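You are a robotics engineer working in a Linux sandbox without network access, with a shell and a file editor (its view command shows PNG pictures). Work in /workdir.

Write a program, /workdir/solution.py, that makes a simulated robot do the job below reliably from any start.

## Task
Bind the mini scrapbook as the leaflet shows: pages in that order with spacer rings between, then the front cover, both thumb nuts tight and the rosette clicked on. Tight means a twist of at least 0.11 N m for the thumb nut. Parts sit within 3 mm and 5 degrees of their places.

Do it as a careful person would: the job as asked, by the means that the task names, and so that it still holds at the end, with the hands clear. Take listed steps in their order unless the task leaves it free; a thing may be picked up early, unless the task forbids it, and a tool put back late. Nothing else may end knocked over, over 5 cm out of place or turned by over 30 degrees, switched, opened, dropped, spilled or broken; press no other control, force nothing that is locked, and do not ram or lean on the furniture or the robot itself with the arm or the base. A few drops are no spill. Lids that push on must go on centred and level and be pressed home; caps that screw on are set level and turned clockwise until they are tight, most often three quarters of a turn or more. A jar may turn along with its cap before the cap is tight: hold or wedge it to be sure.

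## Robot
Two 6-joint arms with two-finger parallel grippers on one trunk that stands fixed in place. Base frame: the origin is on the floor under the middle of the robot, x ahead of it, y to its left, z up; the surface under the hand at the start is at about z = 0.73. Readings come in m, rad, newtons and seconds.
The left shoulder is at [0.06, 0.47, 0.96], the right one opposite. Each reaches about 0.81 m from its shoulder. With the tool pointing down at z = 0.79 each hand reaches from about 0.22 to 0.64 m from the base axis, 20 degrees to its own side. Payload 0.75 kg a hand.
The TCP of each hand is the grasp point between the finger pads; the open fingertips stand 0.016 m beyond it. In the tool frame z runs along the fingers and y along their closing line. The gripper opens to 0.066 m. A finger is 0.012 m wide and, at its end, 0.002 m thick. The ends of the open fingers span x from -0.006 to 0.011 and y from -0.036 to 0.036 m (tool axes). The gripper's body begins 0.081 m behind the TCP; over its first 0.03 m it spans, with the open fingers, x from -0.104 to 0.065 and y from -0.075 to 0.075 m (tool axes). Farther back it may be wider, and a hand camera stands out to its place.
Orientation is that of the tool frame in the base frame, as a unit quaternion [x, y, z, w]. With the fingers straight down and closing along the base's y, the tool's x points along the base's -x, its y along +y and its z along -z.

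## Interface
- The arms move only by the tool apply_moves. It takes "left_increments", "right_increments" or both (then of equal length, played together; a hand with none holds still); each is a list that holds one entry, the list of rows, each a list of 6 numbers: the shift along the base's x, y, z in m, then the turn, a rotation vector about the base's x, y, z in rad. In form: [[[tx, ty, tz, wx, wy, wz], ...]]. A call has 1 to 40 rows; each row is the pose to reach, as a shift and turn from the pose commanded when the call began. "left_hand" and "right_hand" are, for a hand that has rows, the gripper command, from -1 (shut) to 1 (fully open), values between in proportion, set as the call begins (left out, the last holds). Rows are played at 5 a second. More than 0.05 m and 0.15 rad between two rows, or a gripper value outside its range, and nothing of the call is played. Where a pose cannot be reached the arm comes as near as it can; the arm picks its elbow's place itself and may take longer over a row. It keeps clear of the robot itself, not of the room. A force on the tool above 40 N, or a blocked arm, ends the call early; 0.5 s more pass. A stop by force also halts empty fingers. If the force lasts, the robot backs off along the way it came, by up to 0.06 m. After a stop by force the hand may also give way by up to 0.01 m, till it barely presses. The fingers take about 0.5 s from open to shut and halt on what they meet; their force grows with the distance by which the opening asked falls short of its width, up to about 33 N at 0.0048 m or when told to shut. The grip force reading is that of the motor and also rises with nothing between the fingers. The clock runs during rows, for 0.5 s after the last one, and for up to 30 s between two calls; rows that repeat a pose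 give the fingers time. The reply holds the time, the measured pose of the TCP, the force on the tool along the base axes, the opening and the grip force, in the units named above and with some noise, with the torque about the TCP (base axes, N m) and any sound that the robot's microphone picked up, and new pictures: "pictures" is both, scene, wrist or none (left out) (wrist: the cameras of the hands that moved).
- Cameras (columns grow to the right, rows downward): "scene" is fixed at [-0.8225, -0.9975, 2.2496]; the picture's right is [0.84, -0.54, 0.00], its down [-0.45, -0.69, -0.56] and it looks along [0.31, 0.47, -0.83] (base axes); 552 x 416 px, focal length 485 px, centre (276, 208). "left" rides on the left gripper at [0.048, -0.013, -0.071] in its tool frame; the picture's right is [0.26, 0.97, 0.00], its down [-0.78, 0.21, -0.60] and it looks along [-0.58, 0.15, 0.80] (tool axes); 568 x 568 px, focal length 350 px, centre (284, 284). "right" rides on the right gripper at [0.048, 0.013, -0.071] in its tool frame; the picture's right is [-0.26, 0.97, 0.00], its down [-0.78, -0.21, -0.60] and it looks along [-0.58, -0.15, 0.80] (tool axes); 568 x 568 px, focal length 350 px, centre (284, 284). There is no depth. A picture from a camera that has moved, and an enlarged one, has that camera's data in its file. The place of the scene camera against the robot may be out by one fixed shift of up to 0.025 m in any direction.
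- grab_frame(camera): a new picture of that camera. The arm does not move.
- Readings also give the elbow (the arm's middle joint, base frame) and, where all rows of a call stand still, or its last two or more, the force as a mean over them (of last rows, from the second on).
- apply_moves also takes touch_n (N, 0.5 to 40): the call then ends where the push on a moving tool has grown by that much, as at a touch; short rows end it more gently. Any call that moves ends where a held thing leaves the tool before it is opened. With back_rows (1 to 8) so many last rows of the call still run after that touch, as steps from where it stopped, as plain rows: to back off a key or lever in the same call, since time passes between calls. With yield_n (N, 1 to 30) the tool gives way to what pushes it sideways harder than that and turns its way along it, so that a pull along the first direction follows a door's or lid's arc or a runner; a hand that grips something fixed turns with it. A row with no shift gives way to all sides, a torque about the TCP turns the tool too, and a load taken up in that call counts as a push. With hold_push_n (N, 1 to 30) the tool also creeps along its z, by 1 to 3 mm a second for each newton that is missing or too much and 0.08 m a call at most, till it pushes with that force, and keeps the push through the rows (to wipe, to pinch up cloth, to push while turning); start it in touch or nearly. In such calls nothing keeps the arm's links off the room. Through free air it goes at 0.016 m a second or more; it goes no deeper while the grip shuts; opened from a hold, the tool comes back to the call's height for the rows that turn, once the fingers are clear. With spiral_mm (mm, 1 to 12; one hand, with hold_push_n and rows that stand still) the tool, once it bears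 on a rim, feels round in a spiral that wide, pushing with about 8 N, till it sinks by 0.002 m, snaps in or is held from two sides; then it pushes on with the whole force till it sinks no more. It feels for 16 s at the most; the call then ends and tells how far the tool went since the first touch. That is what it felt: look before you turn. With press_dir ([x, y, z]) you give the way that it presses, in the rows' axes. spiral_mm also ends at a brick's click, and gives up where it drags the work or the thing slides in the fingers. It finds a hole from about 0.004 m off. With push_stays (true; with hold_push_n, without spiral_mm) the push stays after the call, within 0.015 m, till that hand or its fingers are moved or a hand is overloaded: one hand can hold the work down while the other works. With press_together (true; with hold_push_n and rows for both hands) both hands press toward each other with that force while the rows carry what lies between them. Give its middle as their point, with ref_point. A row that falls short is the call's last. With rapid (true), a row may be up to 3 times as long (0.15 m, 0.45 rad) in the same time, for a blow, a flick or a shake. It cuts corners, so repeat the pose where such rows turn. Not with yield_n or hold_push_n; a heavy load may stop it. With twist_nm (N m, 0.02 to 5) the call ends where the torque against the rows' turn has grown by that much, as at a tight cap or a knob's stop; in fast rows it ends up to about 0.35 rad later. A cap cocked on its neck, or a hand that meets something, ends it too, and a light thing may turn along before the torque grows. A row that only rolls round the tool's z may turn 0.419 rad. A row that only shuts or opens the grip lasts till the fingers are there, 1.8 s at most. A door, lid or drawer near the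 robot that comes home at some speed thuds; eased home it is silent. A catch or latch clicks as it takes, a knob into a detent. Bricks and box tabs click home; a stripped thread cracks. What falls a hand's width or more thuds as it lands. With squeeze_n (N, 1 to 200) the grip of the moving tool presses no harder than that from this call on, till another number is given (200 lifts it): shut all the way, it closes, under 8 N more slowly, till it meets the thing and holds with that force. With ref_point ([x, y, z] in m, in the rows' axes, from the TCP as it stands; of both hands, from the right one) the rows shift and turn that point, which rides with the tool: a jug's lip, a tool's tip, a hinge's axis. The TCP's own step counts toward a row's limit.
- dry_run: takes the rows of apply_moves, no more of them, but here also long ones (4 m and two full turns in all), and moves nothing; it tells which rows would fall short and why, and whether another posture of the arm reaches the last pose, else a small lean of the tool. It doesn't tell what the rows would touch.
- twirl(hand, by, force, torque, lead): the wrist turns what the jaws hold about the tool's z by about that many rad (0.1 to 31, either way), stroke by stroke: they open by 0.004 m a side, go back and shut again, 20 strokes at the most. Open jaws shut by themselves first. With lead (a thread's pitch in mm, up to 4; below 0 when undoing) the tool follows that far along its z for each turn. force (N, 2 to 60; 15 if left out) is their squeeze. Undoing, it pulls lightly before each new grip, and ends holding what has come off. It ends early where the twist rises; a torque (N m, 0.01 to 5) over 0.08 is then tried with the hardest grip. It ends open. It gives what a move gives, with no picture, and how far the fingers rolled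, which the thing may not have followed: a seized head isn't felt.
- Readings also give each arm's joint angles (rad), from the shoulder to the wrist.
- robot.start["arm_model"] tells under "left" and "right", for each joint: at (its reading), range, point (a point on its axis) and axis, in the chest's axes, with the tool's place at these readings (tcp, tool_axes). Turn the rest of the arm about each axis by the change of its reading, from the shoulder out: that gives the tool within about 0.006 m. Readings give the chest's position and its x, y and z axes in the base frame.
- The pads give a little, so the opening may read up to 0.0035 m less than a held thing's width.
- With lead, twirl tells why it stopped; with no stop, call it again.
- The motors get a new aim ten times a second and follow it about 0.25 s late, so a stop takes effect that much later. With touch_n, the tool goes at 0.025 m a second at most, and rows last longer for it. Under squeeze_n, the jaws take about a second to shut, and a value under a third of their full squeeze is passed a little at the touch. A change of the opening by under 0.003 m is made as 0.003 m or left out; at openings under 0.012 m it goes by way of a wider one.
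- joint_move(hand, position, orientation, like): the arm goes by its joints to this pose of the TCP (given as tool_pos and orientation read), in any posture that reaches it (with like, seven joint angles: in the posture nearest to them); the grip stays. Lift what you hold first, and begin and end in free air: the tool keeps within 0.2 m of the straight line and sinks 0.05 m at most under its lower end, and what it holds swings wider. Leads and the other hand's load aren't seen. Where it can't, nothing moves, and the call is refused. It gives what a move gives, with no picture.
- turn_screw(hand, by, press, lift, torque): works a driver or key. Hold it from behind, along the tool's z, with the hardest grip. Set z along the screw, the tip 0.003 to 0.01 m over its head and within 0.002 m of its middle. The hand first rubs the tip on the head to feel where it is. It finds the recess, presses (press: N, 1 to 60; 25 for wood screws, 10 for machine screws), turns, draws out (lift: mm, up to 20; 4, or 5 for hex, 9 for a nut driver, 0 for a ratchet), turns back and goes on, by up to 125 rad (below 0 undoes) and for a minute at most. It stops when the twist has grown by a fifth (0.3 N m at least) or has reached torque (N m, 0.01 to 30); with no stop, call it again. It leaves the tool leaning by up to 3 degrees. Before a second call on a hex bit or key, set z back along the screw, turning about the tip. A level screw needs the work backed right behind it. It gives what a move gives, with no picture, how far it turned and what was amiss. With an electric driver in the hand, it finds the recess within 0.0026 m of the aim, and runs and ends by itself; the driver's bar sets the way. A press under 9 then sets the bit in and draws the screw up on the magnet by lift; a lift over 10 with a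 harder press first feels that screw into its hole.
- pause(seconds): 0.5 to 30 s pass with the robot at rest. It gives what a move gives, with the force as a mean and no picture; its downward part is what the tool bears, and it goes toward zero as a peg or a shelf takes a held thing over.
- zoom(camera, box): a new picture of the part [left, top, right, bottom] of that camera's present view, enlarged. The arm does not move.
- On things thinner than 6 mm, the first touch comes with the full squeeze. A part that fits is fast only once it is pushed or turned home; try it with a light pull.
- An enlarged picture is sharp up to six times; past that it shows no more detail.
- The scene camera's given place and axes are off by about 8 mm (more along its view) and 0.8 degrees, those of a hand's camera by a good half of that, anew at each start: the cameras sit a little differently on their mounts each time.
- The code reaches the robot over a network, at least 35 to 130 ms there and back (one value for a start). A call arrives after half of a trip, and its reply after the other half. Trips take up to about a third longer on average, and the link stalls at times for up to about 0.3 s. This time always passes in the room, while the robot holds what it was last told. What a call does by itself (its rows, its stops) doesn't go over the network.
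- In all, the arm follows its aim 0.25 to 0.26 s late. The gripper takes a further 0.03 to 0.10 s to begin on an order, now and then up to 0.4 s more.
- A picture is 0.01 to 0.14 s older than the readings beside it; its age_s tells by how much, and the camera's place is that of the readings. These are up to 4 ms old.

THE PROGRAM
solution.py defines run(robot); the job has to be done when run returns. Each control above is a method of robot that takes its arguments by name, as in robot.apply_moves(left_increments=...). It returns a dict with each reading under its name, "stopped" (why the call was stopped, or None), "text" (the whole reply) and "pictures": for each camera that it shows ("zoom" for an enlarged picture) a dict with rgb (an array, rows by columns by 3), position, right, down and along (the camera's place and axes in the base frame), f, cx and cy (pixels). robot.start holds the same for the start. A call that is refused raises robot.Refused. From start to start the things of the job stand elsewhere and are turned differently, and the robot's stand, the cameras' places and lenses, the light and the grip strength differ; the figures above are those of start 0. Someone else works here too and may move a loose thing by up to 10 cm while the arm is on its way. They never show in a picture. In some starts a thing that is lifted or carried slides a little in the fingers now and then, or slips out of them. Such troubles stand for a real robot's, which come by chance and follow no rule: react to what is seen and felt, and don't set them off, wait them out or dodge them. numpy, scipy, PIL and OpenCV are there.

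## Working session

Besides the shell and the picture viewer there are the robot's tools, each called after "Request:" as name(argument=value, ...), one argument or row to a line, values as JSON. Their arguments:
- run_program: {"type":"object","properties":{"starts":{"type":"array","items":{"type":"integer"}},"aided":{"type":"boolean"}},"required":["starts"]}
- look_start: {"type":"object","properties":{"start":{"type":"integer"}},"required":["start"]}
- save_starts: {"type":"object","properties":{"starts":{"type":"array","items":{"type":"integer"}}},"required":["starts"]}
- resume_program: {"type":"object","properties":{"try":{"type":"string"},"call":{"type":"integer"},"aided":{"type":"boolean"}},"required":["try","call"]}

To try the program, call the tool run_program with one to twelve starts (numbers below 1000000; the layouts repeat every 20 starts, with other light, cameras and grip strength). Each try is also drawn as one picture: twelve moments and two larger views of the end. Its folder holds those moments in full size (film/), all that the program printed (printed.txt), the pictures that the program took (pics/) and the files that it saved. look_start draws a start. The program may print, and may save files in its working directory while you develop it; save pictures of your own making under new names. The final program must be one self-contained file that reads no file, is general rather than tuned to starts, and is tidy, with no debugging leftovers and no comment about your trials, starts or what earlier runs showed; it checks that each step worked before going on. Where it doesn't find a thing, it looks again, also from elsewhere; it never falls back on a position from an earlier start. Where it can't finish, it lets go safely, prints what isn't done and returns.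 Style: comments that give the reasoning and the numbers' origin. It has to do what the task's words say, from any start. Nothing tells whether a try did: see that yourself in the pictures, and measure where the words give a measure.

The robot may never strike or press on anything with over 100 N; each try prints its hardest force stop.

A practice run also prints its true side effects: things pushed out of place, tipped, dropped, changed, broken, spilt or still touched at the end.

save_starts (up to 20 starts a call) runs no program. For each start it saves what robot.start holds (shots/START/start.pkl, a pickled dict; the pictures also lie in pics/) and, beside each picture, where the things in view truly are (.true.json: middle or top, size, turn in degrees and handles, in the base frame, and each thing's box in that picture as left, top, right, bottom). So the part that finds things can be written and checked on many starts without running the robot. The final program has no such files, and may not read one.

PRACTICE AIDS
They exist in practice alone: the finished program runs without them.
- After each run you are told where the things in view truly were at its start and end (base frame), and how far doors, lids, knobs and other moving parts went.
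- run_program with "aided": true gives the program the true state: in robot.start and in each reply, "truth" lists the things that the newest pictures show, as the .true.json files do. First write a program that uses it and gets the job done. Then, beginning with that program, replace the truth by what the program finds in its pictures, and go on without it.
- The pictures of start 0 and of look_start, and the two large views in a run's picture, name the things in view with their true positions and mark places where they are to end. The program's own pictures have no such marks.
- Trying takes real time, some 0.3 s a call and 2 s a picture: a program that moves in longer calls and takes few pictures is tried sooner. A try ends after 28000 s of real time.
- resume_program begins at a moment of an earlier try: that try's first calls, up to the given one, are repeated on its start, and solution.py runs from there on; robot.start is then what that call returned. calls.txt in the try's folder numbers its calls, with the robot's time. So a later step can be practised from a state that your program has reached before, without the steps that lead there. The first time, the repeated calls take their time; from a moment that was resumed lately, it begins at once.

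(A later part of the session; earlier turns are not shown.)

```bash
cd /workdir && cat src/c_find.py src/d_arm.py | head -330
```

```text
def plan_points(low, high, height, step):
    """A level grid of points; rows run along x and columns along y."""
    xs, ys = (np.arange(a, b, step) for a, b in zip(low, high))
    return np.stack(np.meshgrid(xs, ys, [height], indexing="ij"), -1)[:, :, 0]


def blob_response(mask, size, border, step):
    """1 where the mask fills a box of that size and none of the border round it."""
    inner, outer = (2 * np.round(np.array(box)[::-1] / step / 2).astype(int) + 1
                    for box in (size, np.add(size, 2 * border)))
    within, around = (cv2.boxFilter(mask, -1, tuple(box), normalize=False) for box in (inner, outer))
    return within / inner.prod() - (around - within) / (outer.prod() - inner.prod())


def find_mat(view, camera):
    """The mat's pose in the frame that `camera` is given in, good to about 5 mm.

    Slides the pattern of the stands and the jig over a plan view of the picture.
    """
    step = 0.003
    points = plan_points((0.0, -0.8), (0.9, 0.8), MAT_HEIGHT + 0.008, step)
    sheets = {colour: blob_response(view.plan(view.mask(colour), camera, points),
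                                    (0.058, 0.128), 0.018, step) for colour in SHEET_COLOURS}
    any_sheet = np.max(list(sheets.values()), 0)
    rings = blob_response(view.plan(view.mask("wood"), camera, points), (0.018, 0.018), 0.009, step)
    pattern = ([(any_sheet, stand) for stand in SHEET_STANDS] + [(sheets["teal"], JIG[:2])]
               + [(0.3 * rings, stand) for stand in RING_STANDS])
    best = -np.inf, None
    for yaw in np.radians(np.arange(-20, 21, 2)):
        score = 0
        for response, (x, y) in pattern:
            rows, columns, _ = rot(yaw * EZ) @ (x, y, 0) / step
            score += cv2.warpAffine(response, np.array([[1, 0, -columns], [0, 1, -rows]]),
                                    response.shape[::-1])
        if score.max() > best[0]:
            x, y, _ = points.reshape(-1, 3)[score.argmax()]
            best = score.max(), flat_pose(x, y, MAT_HEIGHT, yaw)
    return best[1]


def sheets_on_stands(view, camera):
    """The places of the sheets that this view shows lying on stands, by their colours."""
    masks = {colour: view.mask(colour) for colour in SHEET_COLOURS}
    places = {}
    for x, y in SHEET_STANDS:
        points = plan_points((x - 0.025, y - 0.05), (x + 0.025, y + 0.06), 0.01, 0.002)
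        shares = {colour: view.plan(mask, camera, points).mean() for colour, mask in masks.items()}
        colour = max(shares, key=shares.get)
        if shares[colour] > 0.2:
            places[colour] = flat_pose(x, y, SHEET_STAND_HEIGHT)
    return places


def likely_places(view, camera, thing):
    """Level poses at which the thing's colour and footprint show, the likeliest first."""
    step, height = thing.width / 20 + 0.5 * MM, thing.boxes[0][:, 2].mean()
    points = plan_points(-MAT_HALF - 0.03, MAT_HALF + 0.03, height, step)
    seen = view.plan(view.mask(thing.colour), camera, points)
    half = step * int((np.abs(thing.boxes[0]).max() + 0.025) / step)
    around = plan_points((-half, -half), (half + step / 2,) * 2, 0.0, step)
    best, turns = np.zeros(seen.shape), np.zeros(seen.shape)
    for turn in thing.turns:
        response = cv2.filter2D(seen, -1, thing.footprint((around @ rot(turn * EZ))[..., :2]))
        turns[response > best] = turn
        best = np.maximum(best, response)
    size = 2 * int(thing.width / step / 2) + 1
    peaks = (best > 0.2) & (best == cv2.dilate(best, np.ones((size, size))))
    return [flat_pose(*points[peaks][index, :2], 0.0, turns[peaks][index])
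            for index in np.argsort(-best[peaks])]


STARTS = sorted(((i, j) for i in range(-2, 3) for j in range(-2, 3)), key=norm)[:21]


def locate(view, camera, thing, others, doubt):
    """Fits a thing near its place, and gives the pose and the share of its edges found.

    The columns of `doubt` are twists in the thing's frame, one deviation each. A wide
    search would latch on to other edges, so narrow ones start out along the first two.
    """
    scale = view.focal / norm(apply(thing.place, thing.boxes[0].mean(0)) - camera[:3, 3])
    last = max(3, scale * thing.roughness)
    first = max(0.8 * scale * norm(doubt[:3, 0]), 1.5 * last)
    reaches = np.geomspace(first, last, 3 + int(np.log(first / last) / 0.5))
    best = -1, thing.place
    for start in STARTS:
        fit = Fit(view, lambda eye: visible_edges([thing], eye, others), inv(camera),
                  adjoint(thing.place) @ doubt, reaches, start)
        support = fit.support * min(fit.count / 16, 1)
        if support > best[0] + 0.03:
            best = support, camera @ fit.pose @ thing.place
        if support > 0.85:
            break
    return best[::-1]


def doubts(shifts, turns):
    """Independent deviations along and about the three axes, from mm and degrees."""
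    return np.diag(np.r_[np.multiply(shifts, MM), np.radians(turns)])


def lying(thing, height, tilt):
    """The doubts about a thing that lies somewhere near a guess."""
    height, tilt = np.multiply((height, tilt), thing.shows_depth)
    return doubts((2.5, 2.5, height), (tilt, tilt, 3))


# ---------------------------------------------------------------------------
# The arms
# ---------------------------------------------------------------------------
JOINTS = [0, 1, 3, 4, 5, 6]     # the third of the seven readings is a dummy
SHOULDER = 1
WRIST_TO_TCP = 0.2
OPENING = 0.066
TRAVEL = 0.105                  # TCP height at which fingers and load clear the posts by 25 mm
MAX_LEAN = np.radians(48)       # beyond this the hand's camera comes down to the table

# The shoulder's friction grows with its load. These are the radians, per N m of load, by
# which it hangs under its command going down, and by which the command must rise to lift it.
SAG, STICTION = 0.002, 0.0042
# At this lag per N m, shoulder and elbow neither sink nor creep up.
NEUTRAL = 0.0015
# How far the other joints trail their commands while they turn.
TRAIL = np.array([0.003, 0.0, 0.002, 0.006, 0.004, 0.006])
# N m for each radian by which a joint's command leads it.
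STIFFNESS = np.array([250, 250, 160, 60, 60, 60])

# The middle of the pads, 3 mm behind the fingertips.
PAD = np.array([3.8, 0, 12]) * MM
# The jaws square up a nut's 16 flats as they close, so strokes count in whole flats.
FLAT = 2 * np.pi / 16

# Where the hand cameras are meant to sit, in the tool's frame.
MOUNTS = {"left": pose((0.04803, -0.01275, -0.07095), rot(np.radians([-31.11, -23.95, 72.48]))),
          "right": pose((0.04803, 0.01275, -0.07095), rot(np.radians([-25.67, -33.34, 100.86])))}

# The outline of the right hand's open fingers as its camera sees it (the left is its
# mirror image): start and end in mm, and the way out of the finger.
FINGER_OUTLINE = [
    ((-1.1, 32.9, 13.0), (-9.8, 35.2, -14.1), -EX), ((-0.9, -32.0, 12.9), (-9.05, -33.6, -14.5), -EX),
    ((0.6, 32.85, 14.55), (6.6, 32.95, 14.7), EZ), ((0.6, -32.0, 14.2), (6.6, -32.05, 14.3), EZ),
    ((10.0, 33.3, 13.0), (15.8, 43.1, -13.0), EX), ((9.6, -33.4, 13.0), (15.7, -42.2, -13.6), EX),
]

# A wedge round one finger, from the same outline: x, distance behind its pad, z.
FINGER = MM * np.array([(-1.3, 0, 15.5), (9.3, 0, 15.5), (-1.3, 2, 15.5), (9.3, 2, 15.5),
                        (-24, 0, -55), (24, 0, -55), (-24, 27, -55), (24, 27, -55)])


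def hand_points(width):
    """Points on the outside of the fingers and on the face of the gripper's body."""
    fingers = [(FINGER[index] + share * (FINGER[index + 4] - FINGER[index]) + width / 2 * EY) * (1, side, 1)
               for index in range(4) for share in (0, 0.1, 0.2, 0.35, 0.5, 0.75, 1) for side in (-1, 1)]
    body = [(x, y, -0.081) for x in np.linspace(-0.104, 0.065, 10) for y in np.linspace(-0.075, 0.075, 9)]
    return np.array(fingers + body)


# How far the truth may lie from the readings (one deviation): the six joints' zeros, the
# give of four joints per N m of weight, the base's shift and tilt, the camera's mount.
ERROR_SPREAD = np.r_[0.1, [0.03] * 4, 0.06, [0.004] * 4, 0.03, 0.03, 0.004, 0.01, 0.01,
                     [0.005] * 3, [0.008] * 3]
ZEROS, GIVE, BASE_SHIFT, BASE_TILT, MOUNT = (slice(a, b) for a, b in
                                             ((0, 6), (6, 10), (10, 13), (13, 15), (15, 21)))
# What a single look leaves unexplained: the readings' noise and the kit's own tolerances.
LOOK_NOISE = np.diag([0.2 * MM] * 3 + [0.0012] * 3)


class Kinematics:
    """One arm's chain of joints in the robot's base frame."""

    def __init__(self, start, side):
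        model = start["arm_model"][side]
        chest = np.array([0.0, 0.0, round(start["chest position"][2], 2)])
        self.zero, self.limits = (np.array(model[key])[JOINTS] for key in ("at", "range"))
        self.points = np.array(model["point"])[JOINTS] + chest
        axes = np.array(model["axis"])[JOINTS]
        self.axes = axes / np.linalg.norm(axes, axis=1)[:, None]
        self.tool = pose(model["tcp"] + chest,
                         Rotation.from_matrix(np.transpose(model["tool_axes"])).as_matrix())

    def chain(self, angles):
        """The tool's pose, and each joint's axis and a point on it."""
        frame, axes, points = np.eye(4), [], []
        for axis, point, angle in zip(self.axes, self.points, angles - self.zero):
            axes.append(frame[:3, :3] @ axis)
            points.append(apply(frame, point))
            turn = rot(axis * angle)
            frame = frame @ pose(point - turn @ point, turn)
        return frame @ self.tool, np.array(axes), np.array(points)

    def forward(self, angles):
        return self.chain(angles)[0]

    def inverse(self, goal, angles):
        angles = np.array(angles, float)
        for _ in range(60):
            tool, axes, points = self.chain(angles)
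            miss = np.r_[goal[:3, 3] - tool[:3, 3], rotvec(goal[:3, :3] @ tool[:3, :3].T)]
            if np.abs(miss).max() < 1e-6:
                break
            jacobian = np.c_[np.cross(axes, tool[:3, 3] - points), axes].T
            step = np.linalg.solve(jacobian.T @ jacobian + 1e-6 * np.eye(6), jacobian.T @ miss)
            angles += step * min(1, 0.3 / np.abs(step).max())
            angles[2] = max(angles[2], 0.2)     # stay with the elbow up
        return angles

    def loads(self, angles):
        """Torques of the links' weight (about 0.9 kg each) on the four middle joints."""
        tool, axes, points = self.chain(angles)
        weights = [(1, (points[1] + points[2]) / 2), (2, (points[2] + points[4]) / 2),
                   (4, (2 * points[4] + tool[:3, 3]) / 3)]
        return np.array([sum(np.cross(at - points[joint], -9 * EZ) @ axes[joint]
                             for link, at in weights if link >= joint) for joint in (1, 2, 3, 4)])


class Calibration:
    """Learns, from looks at the mat and the fingers, where the tool truly is."""

    def __init__(self, kinematics, side, base):
        self.kinematics, self.nominal_mount, self.nominal_base = kinematics, MOUNTS[side], base
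        self.errors = np.zeros(len(ERROR_SPREAD))
        self.covariance = np.diag(ERROR_SPREAD ** 2)
        self.looks = []

    @property
    def mount(self):
        return self.nominal_mount @ from_twist(self.errors[MOUNT])

    @property
    def base(self):
        shoulder = pose(self.kinematics.points[SHOULDER])
        offset = from_twist(np.r_[self.errors[BASE_SHIFT], self.errors[BASE_TILT], 0])
        return self.nominal_base @ shoulder @ offset @ inv(shoulder)

    def offsets(self, loads):
        return self.errors[ZEROS] + np.r_[0, self.errors[GIVE] * loads, 0]

    def tool(self, angles):
        return self.base @ self.kinematics.forward(angles + self.offsets(self.kinematics.loads(angles)))

    def effects(self, angles, point):
        """The twist of a point of the tool for a turn of each joint, one in a row."""
        tool, axes, points = self.kinematics.chain(angles + self.errors[ZEROS])
        turn = self.base[:3, :3].T
        return np.c_[np.cross(axes, apply(tool, point) - points) @ turn, axes @ turn]

    def angles(self, goal, near):
        """The joint readings at which the tool is truly at the goal."""
        true = self.kinematics.inverse(inv(self.base) @ goal, near + self.errors[ZEROS])
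        return true - self.offsets(self.kinematics.loads(true - self.errors[ZEROS]))

    def camera(self, angles, loads):
        """The camera's pose, and its twist (own frame) for each of the errors."""
        tool, axes, points = self.kinematics.chain(angles + self.offsets(loads))
        camera = tool @ self.mount
        axes = np.vstack([axes, EX, EY])
        points = np.vstack([points, points[[SHOULDER, SHOULDER]]])
        turns = adjoint(inv(camera)) @ np.c_[np.cross(points, axes), axes].T
        shifts = adjoint(inv(camera))[:, :3]
        return self.base @ camera, np.c_[turns[:, :6], turns[:, 1:5] * loads, shifts,
                                         turns[:, 6:], np.eye(6)]

    def spread(self, angles):
        """The camera's pose and the twists (own frame) by which it may be off."""
        camera, jacobian = self.camera(angles, self.kinematics.loads(angles))
        return camera, np.linalg.cholesky(jacobian @ self.covariance @ jacobian.T + LOOK_NOISE ** 2)

    def learn(self, angles, fit):
        """Adds a fit of the mat, or with no angles one of the fingers, and solves anew."""
        seen = inv(fit.pose)
        # Neighbouring edge samples share their faults, so they count a quarter each.
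        information = adjoint(seen).T @ fit.information @ adjoint(seen) / 4
        covariance = np.linalg.inv(information + np.eye(6)) + LOOK_NOISE ** 2
        loads = None if angles is None else self.kinematics.loads(angles)
        self.looks.append((angles, loads, seen, np.linalg.inv(np.linalg.cholesky(covariance))))
        for _ in range(3):
            normal, pull = np.diag(ERROR_SPREAD ** -2.0), self.errors / ERROR_SPREAD ** 2
            for look in self.looks:
                miss, jacobian = self.residual(*look)
                # One look that disagrees with the others loses its say.
                weight = 1 if look is self.looks[-1] and len(self.looks) < 8 else 1 / (1 + miss @ miss / 40)
                normal, pull = normal + weight * jacobian.T @ jacobian, pull + weight * jacobian.T @ miss
            self.covariance = np.linalg.inv(normal)
            self.errors = self.errors - self.covariance @ pull

    def residual(self, angles, loads, seen, whiten):
        if angles is None:
            camera, jacobian = self.mount, np.eye(len(self.errors))[MOUNT]
        else:
            camera, jacobian = self.camera(angles, loads)
        return whiten @ to_twist(inv(seen) @ camera), whiten @ jacobian


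class Arm:
    def __init__(self, robot, side):
        self.robot, self.side = robot, side
        self.sign = 1 if side == "left" else -1
        self.kinematics = Kinematics(robot.start, side)
        self.calibration = Calibration(self.kinematics, side, pose(-MAT_HEIGHT * EZ))
        self.read(robot.start)
        self.goal = self.angles.copy()      # the readings that were last asked for
        self.command = self.angles.copy()   # what was sent to get them
        self.rising = False
        self.grey = None
        self.lens = self.view(robot.start["pictures"][side])
        self.parked = False
        self.load, self.held = None, None   # the thing in the hand, and its pose in the tool
        self.heard = ""

    def read(self, reply):
        self.reply = reply
        tool = pose(reply[self.side + "_tool_pos"],
                    Rotation.from_quat(reply[self.side + "_orientation"]).as_matrix())
        # The tool's pose is read more finely than the joints, so the angles come from it.
        self.angles = self.kinematics.inverse(tool, np.array(reply[self.side + "_joint angles"])[JOINTS])
        self.width = reply[self.side + "_gripper_width"]
        self.force = np.array(reply[self.side + "_ft_force"])
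        # Only the light roll joint bears the twist about the fingers, so it reads best.
        self.twist = -tool[:3, 2] @ reply[self.side + "_moment"]

    def take_over(self):
        """Rows count from the last command. That is unknown at first and after a stop,
        so one is given outright, which keeps the arm where it is."""
        self.goal, self.rising = self.angles, False
        self.command = self.neutral
        tool = self.kinematics.forward(self.command)
        try:
            self.read(self.robot.joint_move(
                hand=self.side, position=tool[:3, 3].tolist(),
                orientation=Rotation.from_matrix(tool[:3, :3]).as_quat().tolist(),
```

```bash
cd /workdir && sed -n 224,504p src/d_arm.py
```

```text
                like=np.insert(self.command, 2, 0).tolist()))
        except self.robot.Refused:
            self.command = self.angles

    @property
    def neutral(self):
        """The command that leaves the arm where it is."""
        return self.angles - NEUTRAL * np.r_[0, self.kinematics.loads(self.angles)[:2], 0, 0, 0]

    @property
    def tool(self):
        return self.calibration.tool(self.angles)

    @property
    def lead(self):
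        """How far the command lies under the tool."""
        return (self.tool - self.calibration.tool(self.command))[2, 3]

    @property
    def aim(self):
        return self.calibration.tool(self.goal)

    @property
    def camera(self):
        return self.tool @ self.calibration.mount

    @property
    def shoulder(self):
        return apply(self.calibration.base, self.kinematics.points[SHOULDER])

    @property
    def holding(self):
        """The pads give by up to 3.5 mm; a thing that has turned in them reads otherwise."""
        return self.load is not None and -4.5 * MM < self.width - self.load.width < 2 * MM

    def reaches(self, tool, slack=0.0):
        """The straight arm has 0.606 m to the wrist and wavers, so it is stretched that
        far only where the hand already leans a lot."""
        reach = min(0.565 + 0.04 * (np.pi - tilt_of(tool)) + slack, 0.599)
        return norm(apply(tool, -WRIST_TO_TCP * EZ) - self.shoulder) <= reach

    def can_take(self, tool):
        """Whether the joints have that pose, with room to steer."""
        if not self.reaches(tool) or not self.reaches(raised(tool, TRAVEL - tool[2, 3])):
            return False
        angles = self.calibration.angles(tool, np.array([self.bearing(tool[:3, 3]), 0.5, 1.3, 0, 1.2, 0]))
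        low, high = self.kinematics.limits.T
        return (np.abs(to_twist(inv(tool) @ self.calibration.tool(angles))).max() < 0.002
                and (angles > low + 0.04).all() and (angles < high - 0.04).all() and angles[4] > 0.25)

    def bearing(self, point):
        x, y, _ = point - self.shoulder
        return np.arctan2(y, x)

    def send(self, commands, width=None, **options):
        """Plays joint commands as rows, split where the interface's limits ask for it."""
        longest = 0.92 * np.array([0.05, 0.15]) * (3 if options.get("rapid") else 1)
        if width is not None:
            options[self.side + "_hand"] = float(np.clip(2 * width / OPENING - 1, -1, 1))
        steps = [self.command]
        for command in commands:
            change = to_twist(inv(self.kinematics.forward(steps[-1])) @ self.kinematics.forward(command))
            count = 1 + int(max(norm(change[:3]) / longest[0], norm(change[3:]) / longest[1]))
            steps += list(np.linspace(steps[-1], command, count + 1)[1:])
        for first in range(1, len(steps), 40):
            chunk = steps[first:first + 40]
            origin = self.kinematics.forward(self.command)
            rows = [[*(tool[:3, 3] - origin[:3, 3]), *rotvec(tool[:3, :3] @ origin[:3, :3].T)]
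                    for tool in map(self.kinematics.forward, chunk)]
            options[self.side + "_increments"] = [np.array(rows).tolist()]
            self.read(self.robot.apply_moves(**options))
            self.command, self.parked = chunk[-1], False
            self.heard += self.reply["text"]
            if self.reply["stopped"] or "out of reach" in self.reply["text"]:
                self.take_over()
                return False
        return True

    def follow(self, tools, **options):
        """Moves through true poses of the tool, allowing for the joints' lag."""
        commands = []
        for tool in tools:
            goal = self.calibration.angles(tool, self.goal)
            if abs(goal[SHOULDER] - self.goal[SHOULDER]) > 0.002:
                self.rising = goal[SHOULDER] < self.goal[SHOULDER]
            self.goal = goal
            sag = (SAG + STICTION * self.rising) * self.kinematics.loads(goal)[0]
            commands.append(goal - sag * np.eye(6)[SHOULDER])
        return self.send(commands, **options)

    def path(self, *stops, step=0.03):
        """Poses from the last aim through the stops. The wrist goes in straight lines,
        which keeps it within reach, and the fingertips' height changes evenly."""
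        tools, start = [], self.aim
        for stop in stops:
            turn = rotvec(stop[:3, :3] @ start[:3, :3].T)
            wrists = [apply(end, -WRIST_TO_TCP * EZ) for end in (start, stop)]
            count = 1 + int(max(norm(stop[:3, 3] - start[:3, 3]) / step, norm(turn) / 0.11))
            for share in np.arange(1, count + 1) / count:
                axes = rot(share * turn) @ start[:3, :3]
                at = wrists[0] + share * (wrists[1] - wrists[0]) + WRIST_TO_TCP * axes[:, 2]
                at[2] = start[2, 3] + share * (stop[2, 3] - start[2, 3])
                tools.append(pose(at, axes))
            start = stop
        return tools

    def move(self, *stops, step=0.03, rest=1, **options):
        return self.follow(self.path(*stops, step=step) + [stops[-1]] * rest, **options)

    def steer(self, point, drop, shift=np.zeros(3), yaw=0.0, **options):
        """One step down. The wrist alone makes the sideways shift of a point of the tool,
        since the big joints stick for several millimetres; it tilts 0.3 degrees per mm."""
        calibration = self.calibration
        command = calibration.angles(raised(calibration.tool(self.command), -drop), self.command)
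        effect = calibration.effects(self.angles, point)[3:, [0, 1, 5]]
        command[3:] += np.linalg.lstsq(effect.T, np.r_[shift[:2], yaw], rcond=0.02)[0]
        rows = 1 + int(abs(drop) / (4 * MM))
        done = self.send(np.linspace(self.command, command, rows + 1)[1:], **options)
        self.goal, self.rising = self.angles, False
        return done

    def miss(self, goal, point):
        """How far a point of the tool is from where the goal has it, and the turn about z."""
        tool = self.tool
        return apply(tool, point) - apply(goal, point), rotvec(tool[:3, :3] @ goal[:3, :3].T)[2]

    def descend(self, goal, point, clearance, tolerance, play=0.05, stride=12 * MM):
        """Brings a point of the tool down through free air to `clearance` over its goal.

        The shoulder has 25 mm of play when it reverses, so the hand only goes down. It
        wavers by 0.7 mm on the way, and more after steering, so it steers by the mean of
        its misses. False if it ends over 1 mm beyond the tolerance.
        """
        mean, count = np.zeros(2), 0
        for _ in range(16):
            shift, yaw = self.miss(goal, point)
            trace('desc', shift, yaw, self)
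            mean, count = (count * mean + shift[:2]) / (count + 1), min(count + 1, 2)
            left = shift[2] - clearance
            centred = norm(mean) < tolerance + 0.02 * max(left, 0) and abs(yaw) < play
            if left < (MM if centred else -1.5 * MM):
                break
            if centred:
                moved = self.steer(point, np.clip(0.7 * left, 1.2 * MM, stride))
            else:
                moved = self.steer(point, np.clip(0.35 * left, 0, stride / 2), -0.85 * mean, -0.7 * yaw)
                mean, count = 0.15 * mean, 0.4
            # A command that runs on ahead means that the hand has landed on something.
            if not moved or self.lead > 12 * MM:
                return False
        return norm(mean) < tolerance + MM and left < 3 * MM

    def sink(self, goal, point, preload, step):
        """Goes on straight down to the goal; False if something holds the tool up.

        The arm is a spring of about 0.6 N per mm, so the lead of the command, which stops
        growing at `preload`, sets the push.
        """
        lead = 0.0
        for _ in range(20):
            shift, yaw = self.miss(goal, point)
            trace('sink %.1f' % (lead * 1000), shift, yaw, self)
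            drop = np.clip(0.75 * shift[2], 1.5 * MM, step)
            if shift[2] < 0.8 * MM or lead > preload or not self.steer(point, drop):
                break
            lead = max(0.9 * lead + drop - (shift[2] - self.miss(goal, point)[0][2]), 0)
        return shift[2] < 0.8 * MM

    def set_width(self, width, **options):
        """A row that stands still lasts until the fingers are there."""
        self.send([self.command] * 2, width, **options)
        self.goal = self.angles

    def press(self, point, force):
        """Bears straight down with a point of the tool, harder and harder, until it clicks.

        A command that simply lay lower would also push outward, by two thirds as much, and
        tip the book. So each joint leads by just what its share of the push needs.
        """
        lead = -self.calibration.effects(self.angles, point)[:, 2] / STIFFNESS
        rest, self.heard = self.neutral, ""
        for push in np.arange(6, force + 1, 3):
            moved = self.send([rest + push * lead] * 2)
            trace3(push, point, self)
            if "click" in self.heard or not moved:
                break
        self.send(np.linspace(self.command, self.neutral, 4))
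        self.goal = self.angles
        return "click" in self.heard

    def pivot(self, angles, centre, azimuth):
        """Puts the pads at `centre`, level and facing that way, by all joints but the
        shoulder; None if that cannot be done."""
        free, angles = np.arange(6) != SHOULDER, angles.copy()
        across = np.c_[EZ, rot(azimuth * EZ) @ EX]
        for _ in range(8):
            tool, effect = self.calibration.tool(angles), self.calibration.effects(angles, PAD)[free]
            miss = np.r_[apply(tool, PAD) - centre, tool[:3, 1] @ across]
            if norm(miss) < 0.1 * MM:
                return angles if self.reaches(tool, slack=1) else None
            effect = np.c_[effect[:, :3], np.cross(effect[:, 3:], tool[:3, 1]) @ across]
            angles[free] -= np.linalg.solve(effect.T, miss).clip(-0.4, 0.4)
        return None

    def swing(self, stance, centre, flats):
        """Joint readings that turn the jaws clockwise about `centre`, by up to so many flats.

        The sticky shoulder stays as in the stance. A hand that has to lean then leans more
        toward the stroke's ends, and the pads pivot on the nut; 10 degrees are allowed.
        They also sink by 0.5 mm for each flat, so that they do not lift the book.
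        """
        middle = self.bearing(centre)
        stroke = [self.pivot(stance, centre, middle)]
        if stroke[0] is None:
            return []
        least = tilt_of(self.calibration.tool(stroke[0])) - np.radians(10)
        for count in range(1, flats + 1):
            # 2 % more makes up for the wrist's play.
            ends = [self.pivot(stroke[end], centre + way * count * 0.25 * MM * EZ,
                               middle + way * count * 0.51 * FLAT) for end, way in ((0, 1), (-1, -1))]
            if any(end is None or tilt_of(self.calibration.tool(end)) < least for end in ends):
                break
            stroke = [ends[0], *stroke, ends[1]]
        return np.array(stroke)

    def sweep(self, stroke, width, **options):
        """Works the jaws and then plays a stroke."""
        lag = self.neutral - self.angles
        commands = stroke + lag + TRAIL * np.sign(np.diff(stroke, axis=0, prepend=[self.angles]))
        self.heard = ""
        done = self.send([self.command] * 2 + list(commands), width, **options)
        self.goal = self.angles
        return done

    def picture(self, points=None):
        """The hand camera's view, enlarged round the given points if that gains anything."""
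        if points is not None:
            pixels = self.lens.project(apply(inv(self.camera), points))
            low, high = pixels.min(0).clip(0), np.minimum(pixels.max(0), self.lens.size)
            # Enlarging shows no more detail past six times.
            side = int(max((high - low).max() + 40, self.lens.size[0] / 6))
            if side < 0.7 * self.lens.size[0]:
                left, top = ((low + high - side) / 2).clip(0, self.lens.size - side).astype(int).tolist()
                reply = self.robot.zoom(camera=self.side, box=[left, top, left + side, top + side])
                return self.view(reply["pictures"]["zoom"])
        return self.view(self.robot.grab_frame(camera=self.side)["pictures"][self.side])

    def view(self, picture):
        if self.grey is None:
            self.grey = mat_colour(picture["rgb"])
        view = View(picture, self.grey)
        margin = 1.2 * MM + 1.5 * np.sqrt(np.diag(self.calibration.covariance)[MOUNT][:3].max())
        for side in (-1, 1):
            corners = np.array([(x + (margin if x > 0 else -margin),
                                 side * (self.width / 2 + y + (margin if y else -margin)),
                                 z + margin * (z > 0)) for x, y, z in FINGER])
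            view.hide(apply(inv(self.calibration.mount), corners))
        return view

    def fit_fingers(self, views):
        """Fits the open fingers in the mean of several views, where all else blurs away."""
        view = View({"rgb": np.mean([view.rgb for view in views], 0), "f": views[0].focal,
                     "cx": views[0].centre[0] + 0.5, "cy": views[0].centre[1] + 0.5}, self.grey)
        mirror = np.array([1, -self.sign, 1]) * MM
        samples = np.concatenate([segment(start * mirror, end * mirror, out, -0.7 * BRIGHTNESS, MM)
                                  for start, end, out in FINGER_OUTLINE])
        mount = self.calibration.mount
        # The mount may be 10 mm off, which is 40 pixels.
        return Fit(view, lambda eye: samples, inv(mount), adjoint(mount) * ERROR_SPREAD[MOUNT],
                   (60, 40, 20, 10, 5, 3))

    def fit_mat(self, view, things):
        camera, spread = self.calibration.spread(self.angles)
        # Three deviations of the view's middle, in pixels, set how far the search goes.
        distance = camera[2, 3] / max(-camera[2, 2], 0.5)
        doubt = 3 * view.focal * norm(spread[:2] / distance + spread[[4, 3]] * [[1], [-1]])
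        reaches = [reach for reach in (20, 14, 10, 7, 5) if reach < 1.5 * doubt] + [4, 3]
        return Fit(view, lambda eye: visible_edges(things, eye), inv(camera),
                   adjoint(camera) @ spread * 2, reaches)
```

```bash
cd /workdir && cat src/e_job.py
```

```text
# ---------------------------------------------------------------------------
# The job
# ---------------------------------------------------------------------------
APPROACH = 0.03     # moves end this far above a goal, since they may be 10 mm off
TIGHT = 0.11        # N m, as the task has it
SEEN = 0.6          # share of a thing's edges that a fit must find; absent things get 0.25

# The robot's own platform in its base frame, as it shows in the pictures.
PLATFORM = Thing("platform", "wood")
PLATFORM.boxes = [np.array([(-1, -1, 0), (0.19, 1, 0.835)])]

# Where to aim, in mm outward and sideways, at one try after another. A hand that meets
# something is pushed outward, so it begins a little inward.
TRIES = MM * np.array([(-0.3, 0, 0), (-0.3, 0, 0), (-1.1, 0, 0), (0.6, 0, 0),
                       (-0.3, 0.8, 0), (-0.3, -0.8, 0), (-1.8, 0, 0), (1.3, 0, 0)])


class Unfinished(Exception):
    """A step could not be done."""


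class Bench:
    """The two arms, what they know of the kit, and their ways of looking and moving."""

    def __init__(self, robot):
        self.robot = robot
        self.left, self.right = Arm(robot, "left"), Arm(robot, "right")
        self.arms = self.right, self.left
        self.mat, self.back = Mat(), BackCover()
        self.sheets = [Sheet(colour) for colour in SHEET_COLOURS]
        self.rings = [Ring(flat_pose(x, y, RING_STAND_HEIGHT)) for x, y in RING_STANDS]
        self.nuts, self.rosette, self.stud = [Nut(), Nut()], Rosette(), Stud()

    def things(self, but=None):
        things = (self.mat, self.back, *self.sheets, *self.rings, *self.nuts, self.rosette)
        return [thing for thing in things if thing.place is not None and thing is not but]

    def other(self, arm):
        return self.left if arm is self.right else self.right

    def nearest(self, point):
        return min(self.arms, key=lambda arm: norm(point - arm.shoulder))

    def room(self, arm, tool, width, but):
        """The least distance from the hand to the platform or any thing but one."""
        points = apply(tool, hand_points(width))
        PLATFORM.place = arm.calibration.base
        return min(thing.distance(points).min() for thing in (PLATFORM, *self.things(but)))

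    def over(self, arm, point, azimuth, lean=0.0, slack=0.0):
        """The tool at a point, leaning at least as asked and as far as the reach needs."""
        while lean < MAX_LEAN and not arm.reaches(pose(point, leaning(azimuth, lean)), slack):
            lean += 0.02
        return pose(point, leaning(azimuth, lean))

    def travel(self, arm, goal, height=TRAVEL, **options):
        """Up, across and down, once the other arm is out of the way."""
        if not self.other(arm).parked:
            self.park(self.other(arm))
        return arm.move(*self.arch(arm.aim, goal, height), **options)

    @staticmethod
    def arch(start, goal, height):
        if norm((start - goal)[:3, 3] * (1, 1, 0)) < 0.015:
            height = min(height, max(start[2, 3], goal[2, 3] + 0.015))
        return [raised(end, height - end[2, 3]) for end in (start, goal) if end[2, 3] < height] + [goal]

    def park(self, arm):
        """Over the arm's own end of the table, well clear of the other's work."""
        goal = arm.calibration.base @ pose((0.33, 0.36 * arm.sign, MAT_HEIGHT + 0.17),
                                           leaning(-0.4 * arm.sign, 0.0))
        for _ in range(3):
            if arm.move(*self.arch(arm.aim, goal, TRAVEL), step=0.045, rest=0):
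                break
        arm.parked = True

    def find_kit(self, arm):
        """Looks for the mat from above until the sheets on this side are seen with it."""
        for x, y in ((0.30, 0.2), (0.36, 0.2), (0.26, 0.28), (0.30, 0.12), (0.40, 0.28), (0.24, 0.15)):
            self.travel(arm, pose((x, y * arm.sign, 0.23), leaning(0.0, 0.0)), step=0.045, rest=2)
            arm.grey = None
            view = arm.picture()
            if not arm.calibration.looks:
                fingers = arm.fit_fingers([arm.lens, view])
                if fingers.support < 0.8:
                    continue
                arm.calibration.learn(None, fingers)
            mat = find_mat(view, raised(arm.camera, MAT_HEIGHT))
            places = sheets_on_stands(view, inv(mat) @ raised(arm.camera, MAT_HEIGHT))
            sheets = [sheet for sheet in self.sheets
                      if sheet.colour in places and places[sheet.colour][1, 3] * arm.sign > 0]
            if len(sheets) >= 2:
                for sheet in sheets:
                    sheet.place = places[sheet.colour]
                arm.calibration.nominal_base = inv(mat)
                fit = arm.fit_mat(view, self.things())
                if fit.support > 0.5:
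                    arm.calibration.learn(arm.angles, fit)
                    return
                arm.calibration.nominal_base = pose(-MAT_HEIGHT * EZ)
        raise Unfinished("the kit was not found")

    def survey(self, arm):
        """Learns the arm's errors from the kit, seen from postures like those of the work."""
        for x, y, z, turn, lean in ((-0.04, 0.12, 0.17, 0, 0), (-0.10, 0.22, 0.09, 40, 0),
                                    (-0.10, 0.30, 0.07, 0, 15), (0.05, 0.29, 0.08, -40, 25),
                                    (0.04, 0.20, 0.09, 0, 10), (-0.07, 0.03, 0.10, 0, 0),
                                    (0.01, 0.03, 0.11, -35, 25), (0.01, 0.03, 0.11, 25, 25)):
            point = np.array([x, y * arm.sign, z])
            azimuth = arm.bearing(point) + np.radians(turn) * arm.sign
            self.travel(arm, self.over(arm, point, azimuth, np.radians(lean)), z, step=0.045, rest=2)
            fit = arm.fit_mat(arm.picture(), self.things())
            if fit.support > 0.5 and fit.count > 60:
                arm.calibration.learn(arm.angles, fit)
        if len(arm.calibration.looks) < 6:
            raise Unfinished(f"the {arm.side} hand's camera does not make out the mat")

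    def see(self, arm, view, thing, guess, doubt):
        """Takes up the thing's place if the view shows it near the guess."""
        known, thing.place = thing.place, guess
        place, support = locate(view, arm.camera, thing, self.things(but=thing), doubt)
        trace('see %s %.2f' % (thing.name, support), to_twist(inv(guess) @ place)[:3], tilt_of(place), arm)
        thing.place = place if support > SEEN else known
        return support > SEEN

    def see_posts(self, arm, view):
        """The back cover shifts in the jig's play as things go on."""
        return self.see(arm, view, self.back, pose(JIG), doubts((1.2, 1.2, 0.2), (0.1, 0.1, 0.8)))

    def resting(self, thing, place, eye):
        """Slides a place along the line of sight on to the highest top that would bear it."""
        tops = [(other.place[2, 3] + high[2], other) for other in self.things(but=thing)
                if isinstance(other, Sheet) for _, high in other.boxes]
        for height, other in sorted(tops, key=lambda top: -top[0]):
            point = place[:3, 3] + (eye - place[:3, 3]) * height / eye[2]
            if other.distance(point) < MM:
                return pose(point, place[:3, :3])
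        return place

    def search(self, thing):
        """Looks over the whole mat for a part, beginning where it was last known to be."""
        last = np.array([-0.075, 0, 0]) if thing.place is None else thing.place[:3, 3]
        thing.place = None
        spots = [np.array([x, y, 0.0]) for x in (-0.06, 0.08) for y in (-0.3, -0.15, 0.0, 0.15, 0.3)]
        spots.sort(key=lambda spot: norm(spot - last))
        for turn, spot in product((0, 0.9), [last * (1, 1, 0)] + spots):
            arm = self.nearest(spot) if not turn or abs(spot[1]) > 0.1 else self.other(self.nearest(spot))
            azimuth = arm.bearing(spot) - turn * arm.sign * (abs(spot[1]) > 0.1)
            point = spot + rot(azimuth * EZ) @ (-0.02, 0, 0.16)
            self.travel(arm, self.over(arm, point, azimuth), step=0.045, rest=2, width=OPENING)
            if self.recognise(arm, thing):
                return
        raise Unfinished(f"the {thing.name} is nowhere to be seen")

    def recognise(self, arm, thing):
        """Tries the patches of the thing's colour in view for its shape, enlarged."""
        twins = [other for other in self.things() if other.name == thing.name]
        guesses = [self.resting(thing, place, arm.camera[:3, 3])
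                   for place in likely_places(arm.picture(), arm.camera, thing)]
        guesses = [guess for guess in guesses if not any(
            other.distance(apply(guess, 3 * MM * EZ)) < 5 * MM for other in twins)]
        guesses.sort(key=lambda guess: self.mat.distance(guess[:3, 3]) < 5 * MM)
        for guess in guesses[:5]:
            view = arm.picture(thing.corners(guess))
            for lift in (0, 6 * MM):    # on the mat, or on a stand
                eye = arm.camera[:3, 3]
                lifted = pose((eye - guess[:3, 3]) * lift / eye[2]) @ guess
                if self.see(arm, view, thing, lifted, lying(thing, 2, 3)):
                    if all(other.distance(apply(thing.place, 3 * MM * EZ)) > 3 * MM for other in twins):
                        return True
                    thing.place = None
        return False
```

```bash
cd /workdir && cat src/f_work.py src/z_run.py
```

```text
class Job(Bench):
    def plan(self, part):
        """The arm, and its grip in the part's frame, that lean least and have room."""
        options = []
        for arm in self.arms:
            if isinstance(part, Sheet):
                pairs = [(0, part.place, part.seat)]
            else:
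                # A round part is taken and brought from whichever side suits.
                seat = flat_pose(*part.seat[:3, 3], arm.bearing(part.seat[:3, 3]) - 0.1 * arm.sign)
                pairs = [(turn, flat_pose(*part.place[:3, 3], arm.bearing(part.place[:3, 3]) + turn), seat)
                         for turn in np.arange(-1.5, 1.6, 0.25)]
            for turn, place, seat in pairs:
                for lean in np.arange(0.1, MAX_LEAN, 0.02):
                    grip = part.grip(arm.sign, lean)
                    if arm.can_take(seat @ grip) and arm.can_take(place @ grip):
                        opening = part.width + 0.6 * (part.opening - part.width)
                        cramped = max(1 - self.room(arm, place @ grip, opening, part) / 0.008, 0)
                        cost = lean + 0.05 * abs(turn) + cramped + 0.02 * self.other(arm).parked
                        options.append((cost, arm, grip, place, seat))
                        break
        if not options:
            raise Unfinished(f"the {part.name} lies out of reach")
        _, arm, grip, part.place, seat = min(options, key=lambda option: option[0])
        part.slot = inv(part.carrier.place) @ seat
        return arm, grip

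    def pick(self, part):
        """Finds the part, takes it and lifts it; gives the arm that has it."""
        for attempt in range(8):
            if part.place is None:
                self.search(part)
            arm, grip = self.plan(part)
            planned = part.place
            self.travel(arm, raised(planned @ grip, APPROACH), step=0.04, width=part.opening)
            view = arm.picture(part.corners(planned))
            if not self.see(arm, view, part, planned, lying(part, *((1.5, 3) if attempt else (0.5, 1)))):
                self.search(part)
                continue
            if not isinstance(part, Sheet):
                part.place = flat_pose(*np.maximum(part.place[:3, 3], (-1, -1, 0)), yaw_of(planned))
            # The wrist alone steers only a few millimetres.
            if norm((part.place @ grip - planned @ grip)[:3, 3]) > 4 * MM:
                continue
            point, _ = part.hold(arm.sign)
            if not arm.descend(part.place @ grip, apply(inv(grip), point), 0.5 * MM, 1.2 * MM):
                continue
            arm.set_width(part.shut, squeeze_n=part.squeeze)
            # The jaws centre what they close on.
            held = inv(arm.tool) @ part.place
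            arm.load, arm.held = part, pose(-apply(held, point)[1] * EY) @ held
            if arm.holding:
                if part.shows_depth:
                    self.measure(arm, arm.picture(part.corners(part.place)), resting=True)
                arm.move(raised(arm.tool, APPROACH), step=0.01, rest=0)
            if arm.holding:
                self.origin, part.place = part.place, None
                return arm
            self.release(arm)
            arm.move(raised(arm.tool, max(TRAVEL / 2 - arm.tool[2, 3], 0.01)), step=0.015)
        raise Unfinished(f"the {part.name} could not be picked up")

    def release(self, arm):
        arm.set_width(min(arm.load.width + 0.012, OPENING))
        arm.load = None

    def measure(self, arm, view, resting=False):
        """Finds the load between the pads, where it may have slid or pivoted.

        A small part's distance from the camera does not show well. So it is taken to have
        slid level while it still rests on its stand, and straight up or down after that.
        """
        part, tool = arm.load, arm.tool
        pads = pose(apply(tool, PAD), rot(yaw_of(tool @ pose(turn=rot(np.pi / 2 * EZ))) * EZ))
        slip = doubts((0.3, 2, 2), (4, 0.5, 0.5))[:, [1, 3, 2, 0, 4, 5] if resting else [2, 3, 1, 0, 4, 5]]
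        slip[:, 2] *= 0.5 * isinstance(part, Sheet)
        slip[:, 1:] *= part.shows_depth
        known, guess = part.place, tool @ arm.held
        seen = self.see(arm, view, part, guess, adjoint(inv(guess) @ pads) @ slip)
        if seen:
            arm.held = inv(tool) @ part.place
        part.place = known
        return seen

    def see_load(self, arm):
        """Measures the part in the hand and the pin that it goes on."""
        part = arm.load
        tips = [apply(part.seat, part.key + part.lead_in * EZ)] if part is self.rosette else \
            apply(self.back.place, HOLES + POST_TOP * EZ)
        view = arm.picture(np.vstack([part.corners(arm.tool @ arm.held), tips]))
        seen = self.measure(arm, view)
        part.place = arm.tool @ arm.held
        if part.carrier is self.back:
            self.see_posts(arm, view)
        else:
            self.see(arm, view, part.carrier, part.carrier.place, doubts((2, 2, 0), (0, 0, 0)))
        part.place = None
        return seen

    def seating(self, arm, height):
        """The tool's pose that has its load that high over the seat, as level as reach allows."""
        part = arm.load
        tool = raised(part.seat, height) @ inv(arm.held)
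        pivot = pose(apply(tool @ arm.held, part.key))
        for _ in range(30):
            lean = np.pi - tilt_of(tool)
            if lean < MAX_LEAN + 0.03 and arm.reaches(raised(tool, APPROACH), slack=0.015):
                break
            way = -1 if lean < MAX_LEAN else 1
            tool = pivot @ pose(turn=rot(0.02 * way * tool[:3, 1])) @ inv(pivot) @ tool
        return tool

    def thread(self, arm):
        """Brings the part in the hand on to its pin; False if it is lost or will not go."""
        part, unseen = arm.load, 0
        for offset in TRIES:
            top = self.seating(arm, part.lead_in)
            self.travel(arm, raised(top, 0.022), max(top[2, 3] + 0.035, TRAVEL), step=0.04)
            if not arm.holding:
                return False
            unseen += not self.see_load(arm)
            hover, top = top, self.seating(arm, part.lead_in)
            # A ring binds on the post from about 10 degrees on.
            if unseen > 2 or tilt_of(top @ arm.held) > np.radians(9):
                return False
            if norm((top - hover)[:2, 3]) > 4 * MM or norm(rotvec(top[:3, :3] @ hover[:3, :3].T)) > 0.06:
                continue
            top = pose(rot(arm.bearing(top[:3, 3]) * EZ) @ offset) @ top
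            key = apply(arm.held, part.key)
            play = 0.02 if isinstance(part, Sheet) else 1
            if not arm.descend(top, key, 2.5 * MM, 0.6 * MM, play, 6 * MM):
                continue
            arm.sink(raised(top, -part.entry), key, 4.5 * MM, 4 * MM)
            # The hand also sinks if the part gives way in it, so the part itself is measured.
            if arm.holding:
                self.see_load(arm)
                miss = apply(arm.tool @ arm.held, part.key) - apply(part.seat, part.key)
                trace('in', miss - part.lead_in * EZ, 0, arm)
                if miss[2] < part.lead_in - part.entry / 2 and norm(miss[:2]) < 3 * MM:
                    return True
        return False

    def put_down(self, arm):
        """Lays the load on the mat, or a sheet back where it came from."""
        part, place = arm.load, self.origin
        if not isinstance(part, Sheet):
            spots = plan_points((-0.1, -0.28), (0.11, 0.29), 0.0, 0.02).reshape(-1, 3)
            room = np.min([thing.distance(spots) for thing in self.things()], axis=0)
            spot = min(spots[room > min(0.03, 0.9 * room.max())], key=lambda spot: norm(spot - place[:3, 3]))
            place = flat_pose(*spot, yaw_of(place))
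        tool = place @ part.grip(arm.sign, np.pi - tilt_of(arm.tool))
        lowest = min(part.corners(tool @ arm.held)[:, 2].min() - place[2, 3],
                     apply(tool, hand_points(part.width))[:, 2].min())
        tool = raised(tool, 2 * MM - lowest)
        self.travel(arm, raised(tool, APPROACH))
        arm.sink(tool, np.zeros(3), 5 * MM, 10 * MM)
        self.release(arm)
        arm.move(raised(arm.tool, APPROACH), step=0.012)
        part.place = place

    def lower(self, arm):
        """Takes a threaded sheet or ring down the posts and lets it go; gives the tool's pose."""
        part, key = arm.load, apply(arm.held, arm.load.key)
        if isinstance(part, Sheet):
            # The first page has only 1 mm of play between the jig's blocks, 6 mm above its seat.
            tool = self.seating(arm, 2.5 * MM)
            if part.lead_in > 0.02:
                arm.sink(raised(tool, 12 * MM), key, 8 * MM, 12 * MM)
            arm.descend(tool, arm.held[:3, 3], 0, 0.6 * MM, 0.03, 5 * MM)
        else:
            # A ring slides down the last 25 mm by itself.
            tool = self.seating(arm, min(0.025, part.lead_in - 7 * MM))
            arm.sink(tool, key, 8 * MM, 12 * MM)
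        self.release(arm)
        return tool

    def seated(self, arm, part, tilt=np.radians(2.5)):
        """Lifts the hand off the book and looks; None if the part is not there at all."""
        tool, seat = arm.tool, part.seat
        above = raised(tool, TRAVEL - tool[2, 3])
        # The camera looks ahead, so the hand backs off to see a sheet that lies under it.
        back = 0.06 if isinstance(part, Sheet) and arm is self.right else 0.0
        if tool[2, 3] < TRAVEL - APPROACH:
            arm.move(raised(tool, APPROACH), step=0.012, rest=0)
        arm.move(above, pose(-back * EY) @ above, step=0.03, rest=2)
        view = arm.picture(np.vstack([part.corners(seat), apply(self.back.place, HOLES + POST_TOP * EZ)]))
        seen = self.see(arm, view, part, seat, doubts((1.5, 1.5, 2), (2, 2, 1.5))[:, [2, 0, 1, 3, 4, 5]])
        self.see_posts(arm, view)
        if not seen:
            return None
        miss = part.place[:3, 3] - seat[:3, 3]
        return norm(miss[:2]) < 3.5 * MM and miss[2] < 2 * MM and tilt_of(part.place) < tilt

    def stack(self, part):
        """Puts a sheet or a ring on the posts."""
        for _ in range(5):
            arm = self.pick(part)
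            if self.thread(arm):
                tool = self.lower(arm)
            elif arm.holding:
                self.put_down(arm)
                continue
            else:
                self.release(arm)
                tool, part.place = None, self.origin
                if norm((arm.tool - part.seat)[:2, 3]) > 0.06:
                    continue
            for _ in range(3):
                seated = self.seated(arm, part, np.radians(2.5 if isinstance(part, Sheet) else 8))
                if seated:
                    return
                if seated is None or tool is None:
                    break
                self.square(arm, part, tool)
        raise Unfinished(f"the {part.name} would not go on the posts")

    def square(self, arm, part, tool):
        """Closes the jaws once more on a part that hangs, which centres it over its seat."""
        self.travel(arm, raised(tool, APPROACH), width=min(part.width + 0.012, OPENING))
        arm.descend(tool, apply(inv(tool), part.seat[:3, 3]), 0, 0.5 * MM, 0.02, 8 * MM)
        arm.set_width(0, squeeze_n=part.squeeze)
        arm.load = part
        self.release(arm)

    def mount(self, part):
        """Gets a nut or the rosette started on its pin; gives the arm, which still holds it."""
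        for _ in range(5):
            arm = self.pick(part)
            if self.thread(arm):
                return arm
            if arm.holding:
                self.put_down(arm)
            else:
                self.release(arm)
                part.place = self.origin
        raise Unfinished(f"the {part.name} would not go on")

    def stance(self, arm, nut):
        """Brings the open jaws down round a nut, as upright as the arm can be."""
        for _ in range(3):
            tool = self.over(arm, nut.waist, arm.bearing(nut.waist), 0.04, slack=0.012) @ pose(-PAD)
            self.travel(arm, raised(tool, APPROACH), step=0.02, width=0.034)
            if arm.descend(tool, PAD, 0.5 * MM, 1.5 * MM):
                break

    def strokes(self, arm, nut, flats, squeeze, most, **options):
        """Turns a nut stroke by stroke, and yields the flats by which each one went round.

        The pads waver by 2 mm from stroke to stroke, so the aim takes up a fifth of each miss.
        """
        stance, aim, faults = arm.angles, nut.waist, 0
        for _ in range(most):
            stroke = arm.swing(stance, aim, flats)
            rows, rapid = stroke[::2] if len(stroke) > 7 else stroke, flats > 1
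            good = len(stroke) > 2
            if good:
                nearest = np.abs(rows - arm.angles).sum(1).argmin()
                good = arm.sweep(rows[:max(nearest, 1)][::-1], nut.width + 0.01, rapid=rapid)
                miss = apply(arm.tool, PAD) - nut.waist
                trace2(' back', arm, nut.waist)
                good = good and norm(miss[:2]) < 5 * MM and abs(miss[2]) < 7 * MM
            if good:
                arm.sweep(rows[1:], 0, squeeze_n=squeeze, rapid=rapid, **options)
                trace2('turn', arm, nut.waist)
                aim = aim - 0.1 * (miss + apply(arm.tool, PAD) - nut.waist)
                good = abs(arm.width - nut.width) < 4.5 * MM
            faults = 0 if good else faults + 1
            if good:
                yield len(stroke) // 2
            elif faults > 2:
                return
            else:
                arm.set_width(nut.width + 0.012)
                self.stance(arm, nut)
                stance, aim = arm.angles, nut.waist

    def run_down(self, arm, nut, height):
        """Long strokes in a grip so light that it only slips once the nut bears."""
        flats = 16 * height / nut.pitch
        for turned in self.strokes(arm, nut, 6, 10, 70):
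            flats -= turned
            if flats < 0:
                return

    def tighten(self, arm, nut):
        """Short strokes in the hardest grip: first to the seat, then three past 0.11 N m.

        A weak hand's pads slip at 0.16 N m, too early for the stop that allows for the
        joints' friction, so the plain reading at a stroke's end counts as well.
        """
        for twist, needed, most in ((0.06, 1, 24), (0.13, 3, 8)):
            for _ in self.strokes(arm, nut, 1, 60, most, twist_nm=twist):
                needed -= "torque grew" in arm.heard or arm.twist > TIGHT
                if not needed:
                    break
            else:
                return False
        return True

    def screw(self, nut):
        """Puts a nut on its post and makes it tight."""
        arm, seated = self.nearest(nut.waist), None
        for _ in range(4):
            if seated is None:
                self.release(self.mount(nut))
                nut.place = raised(nut.seat, nut.travel)
            self.stance(arm, nut)
            self.run_down(arm, nut, np.clip((nut.place - nut.seat)[2, 3], nut.pitch, nut.travel))
            tight = self.tighten(arm, nut)
            arm.set_width(nut.width + 0.012)
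            seated = self.seated(arm, nut, np.radians(6))
            if tight and seated:
                return
        raise Unfinished("a thumb nut would not come tight")
    def prepare(self):
        for arm in self.arms:
            arm.take_over()
        for arm in self.arms:
            self.find_kit(arm)
            self.survey(arm)

    def steps(self):
        """The parts in the leaflet's order, each with its seat."""
        # Of the two ways to share the posts, the one whose longer reach is shorter.
        holes = min((HOLES, HOLES[::-1]), key=lambda holes: max(
            norm(JIG + hole - arm.shoulder) for arm, hole in zip(self.arms, holes)))
        height, rings = SHEET, sorted(self.rings, key=lambda ring: ring.place[0, 3])
        for sheet in self.sheets:
            first = self.nearest(sheet.place[:3, 3]) if sheet.place is not None else self.right
            yield sheet.assign(self.back, height * EZ, POST_TOP)
            height += SHEET
            if not sheet.is_cover:
                for arm in (first, self.other(first)):
                    ring = next(ring for ring in rings if ring.carrier is None
                                and self.nearest(ring.place[:3, 3]) is arm)
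                    yield ring.assign(self.back, holes[self.arms.index(arm)] + height * EZ, POST_TOP)
                height += RING
        for nut, hole in zip(self.nuts, HOLES[::-1]):
            yield nut.assign(self.back, hole + height * EZ, POST_TOP)
        self.stud.place = self.sheets[-1].seat @ pose(STUD)
        yield self.rosette.assign(self.stud, 0 * EZ, STUD_HEIGHT)
```

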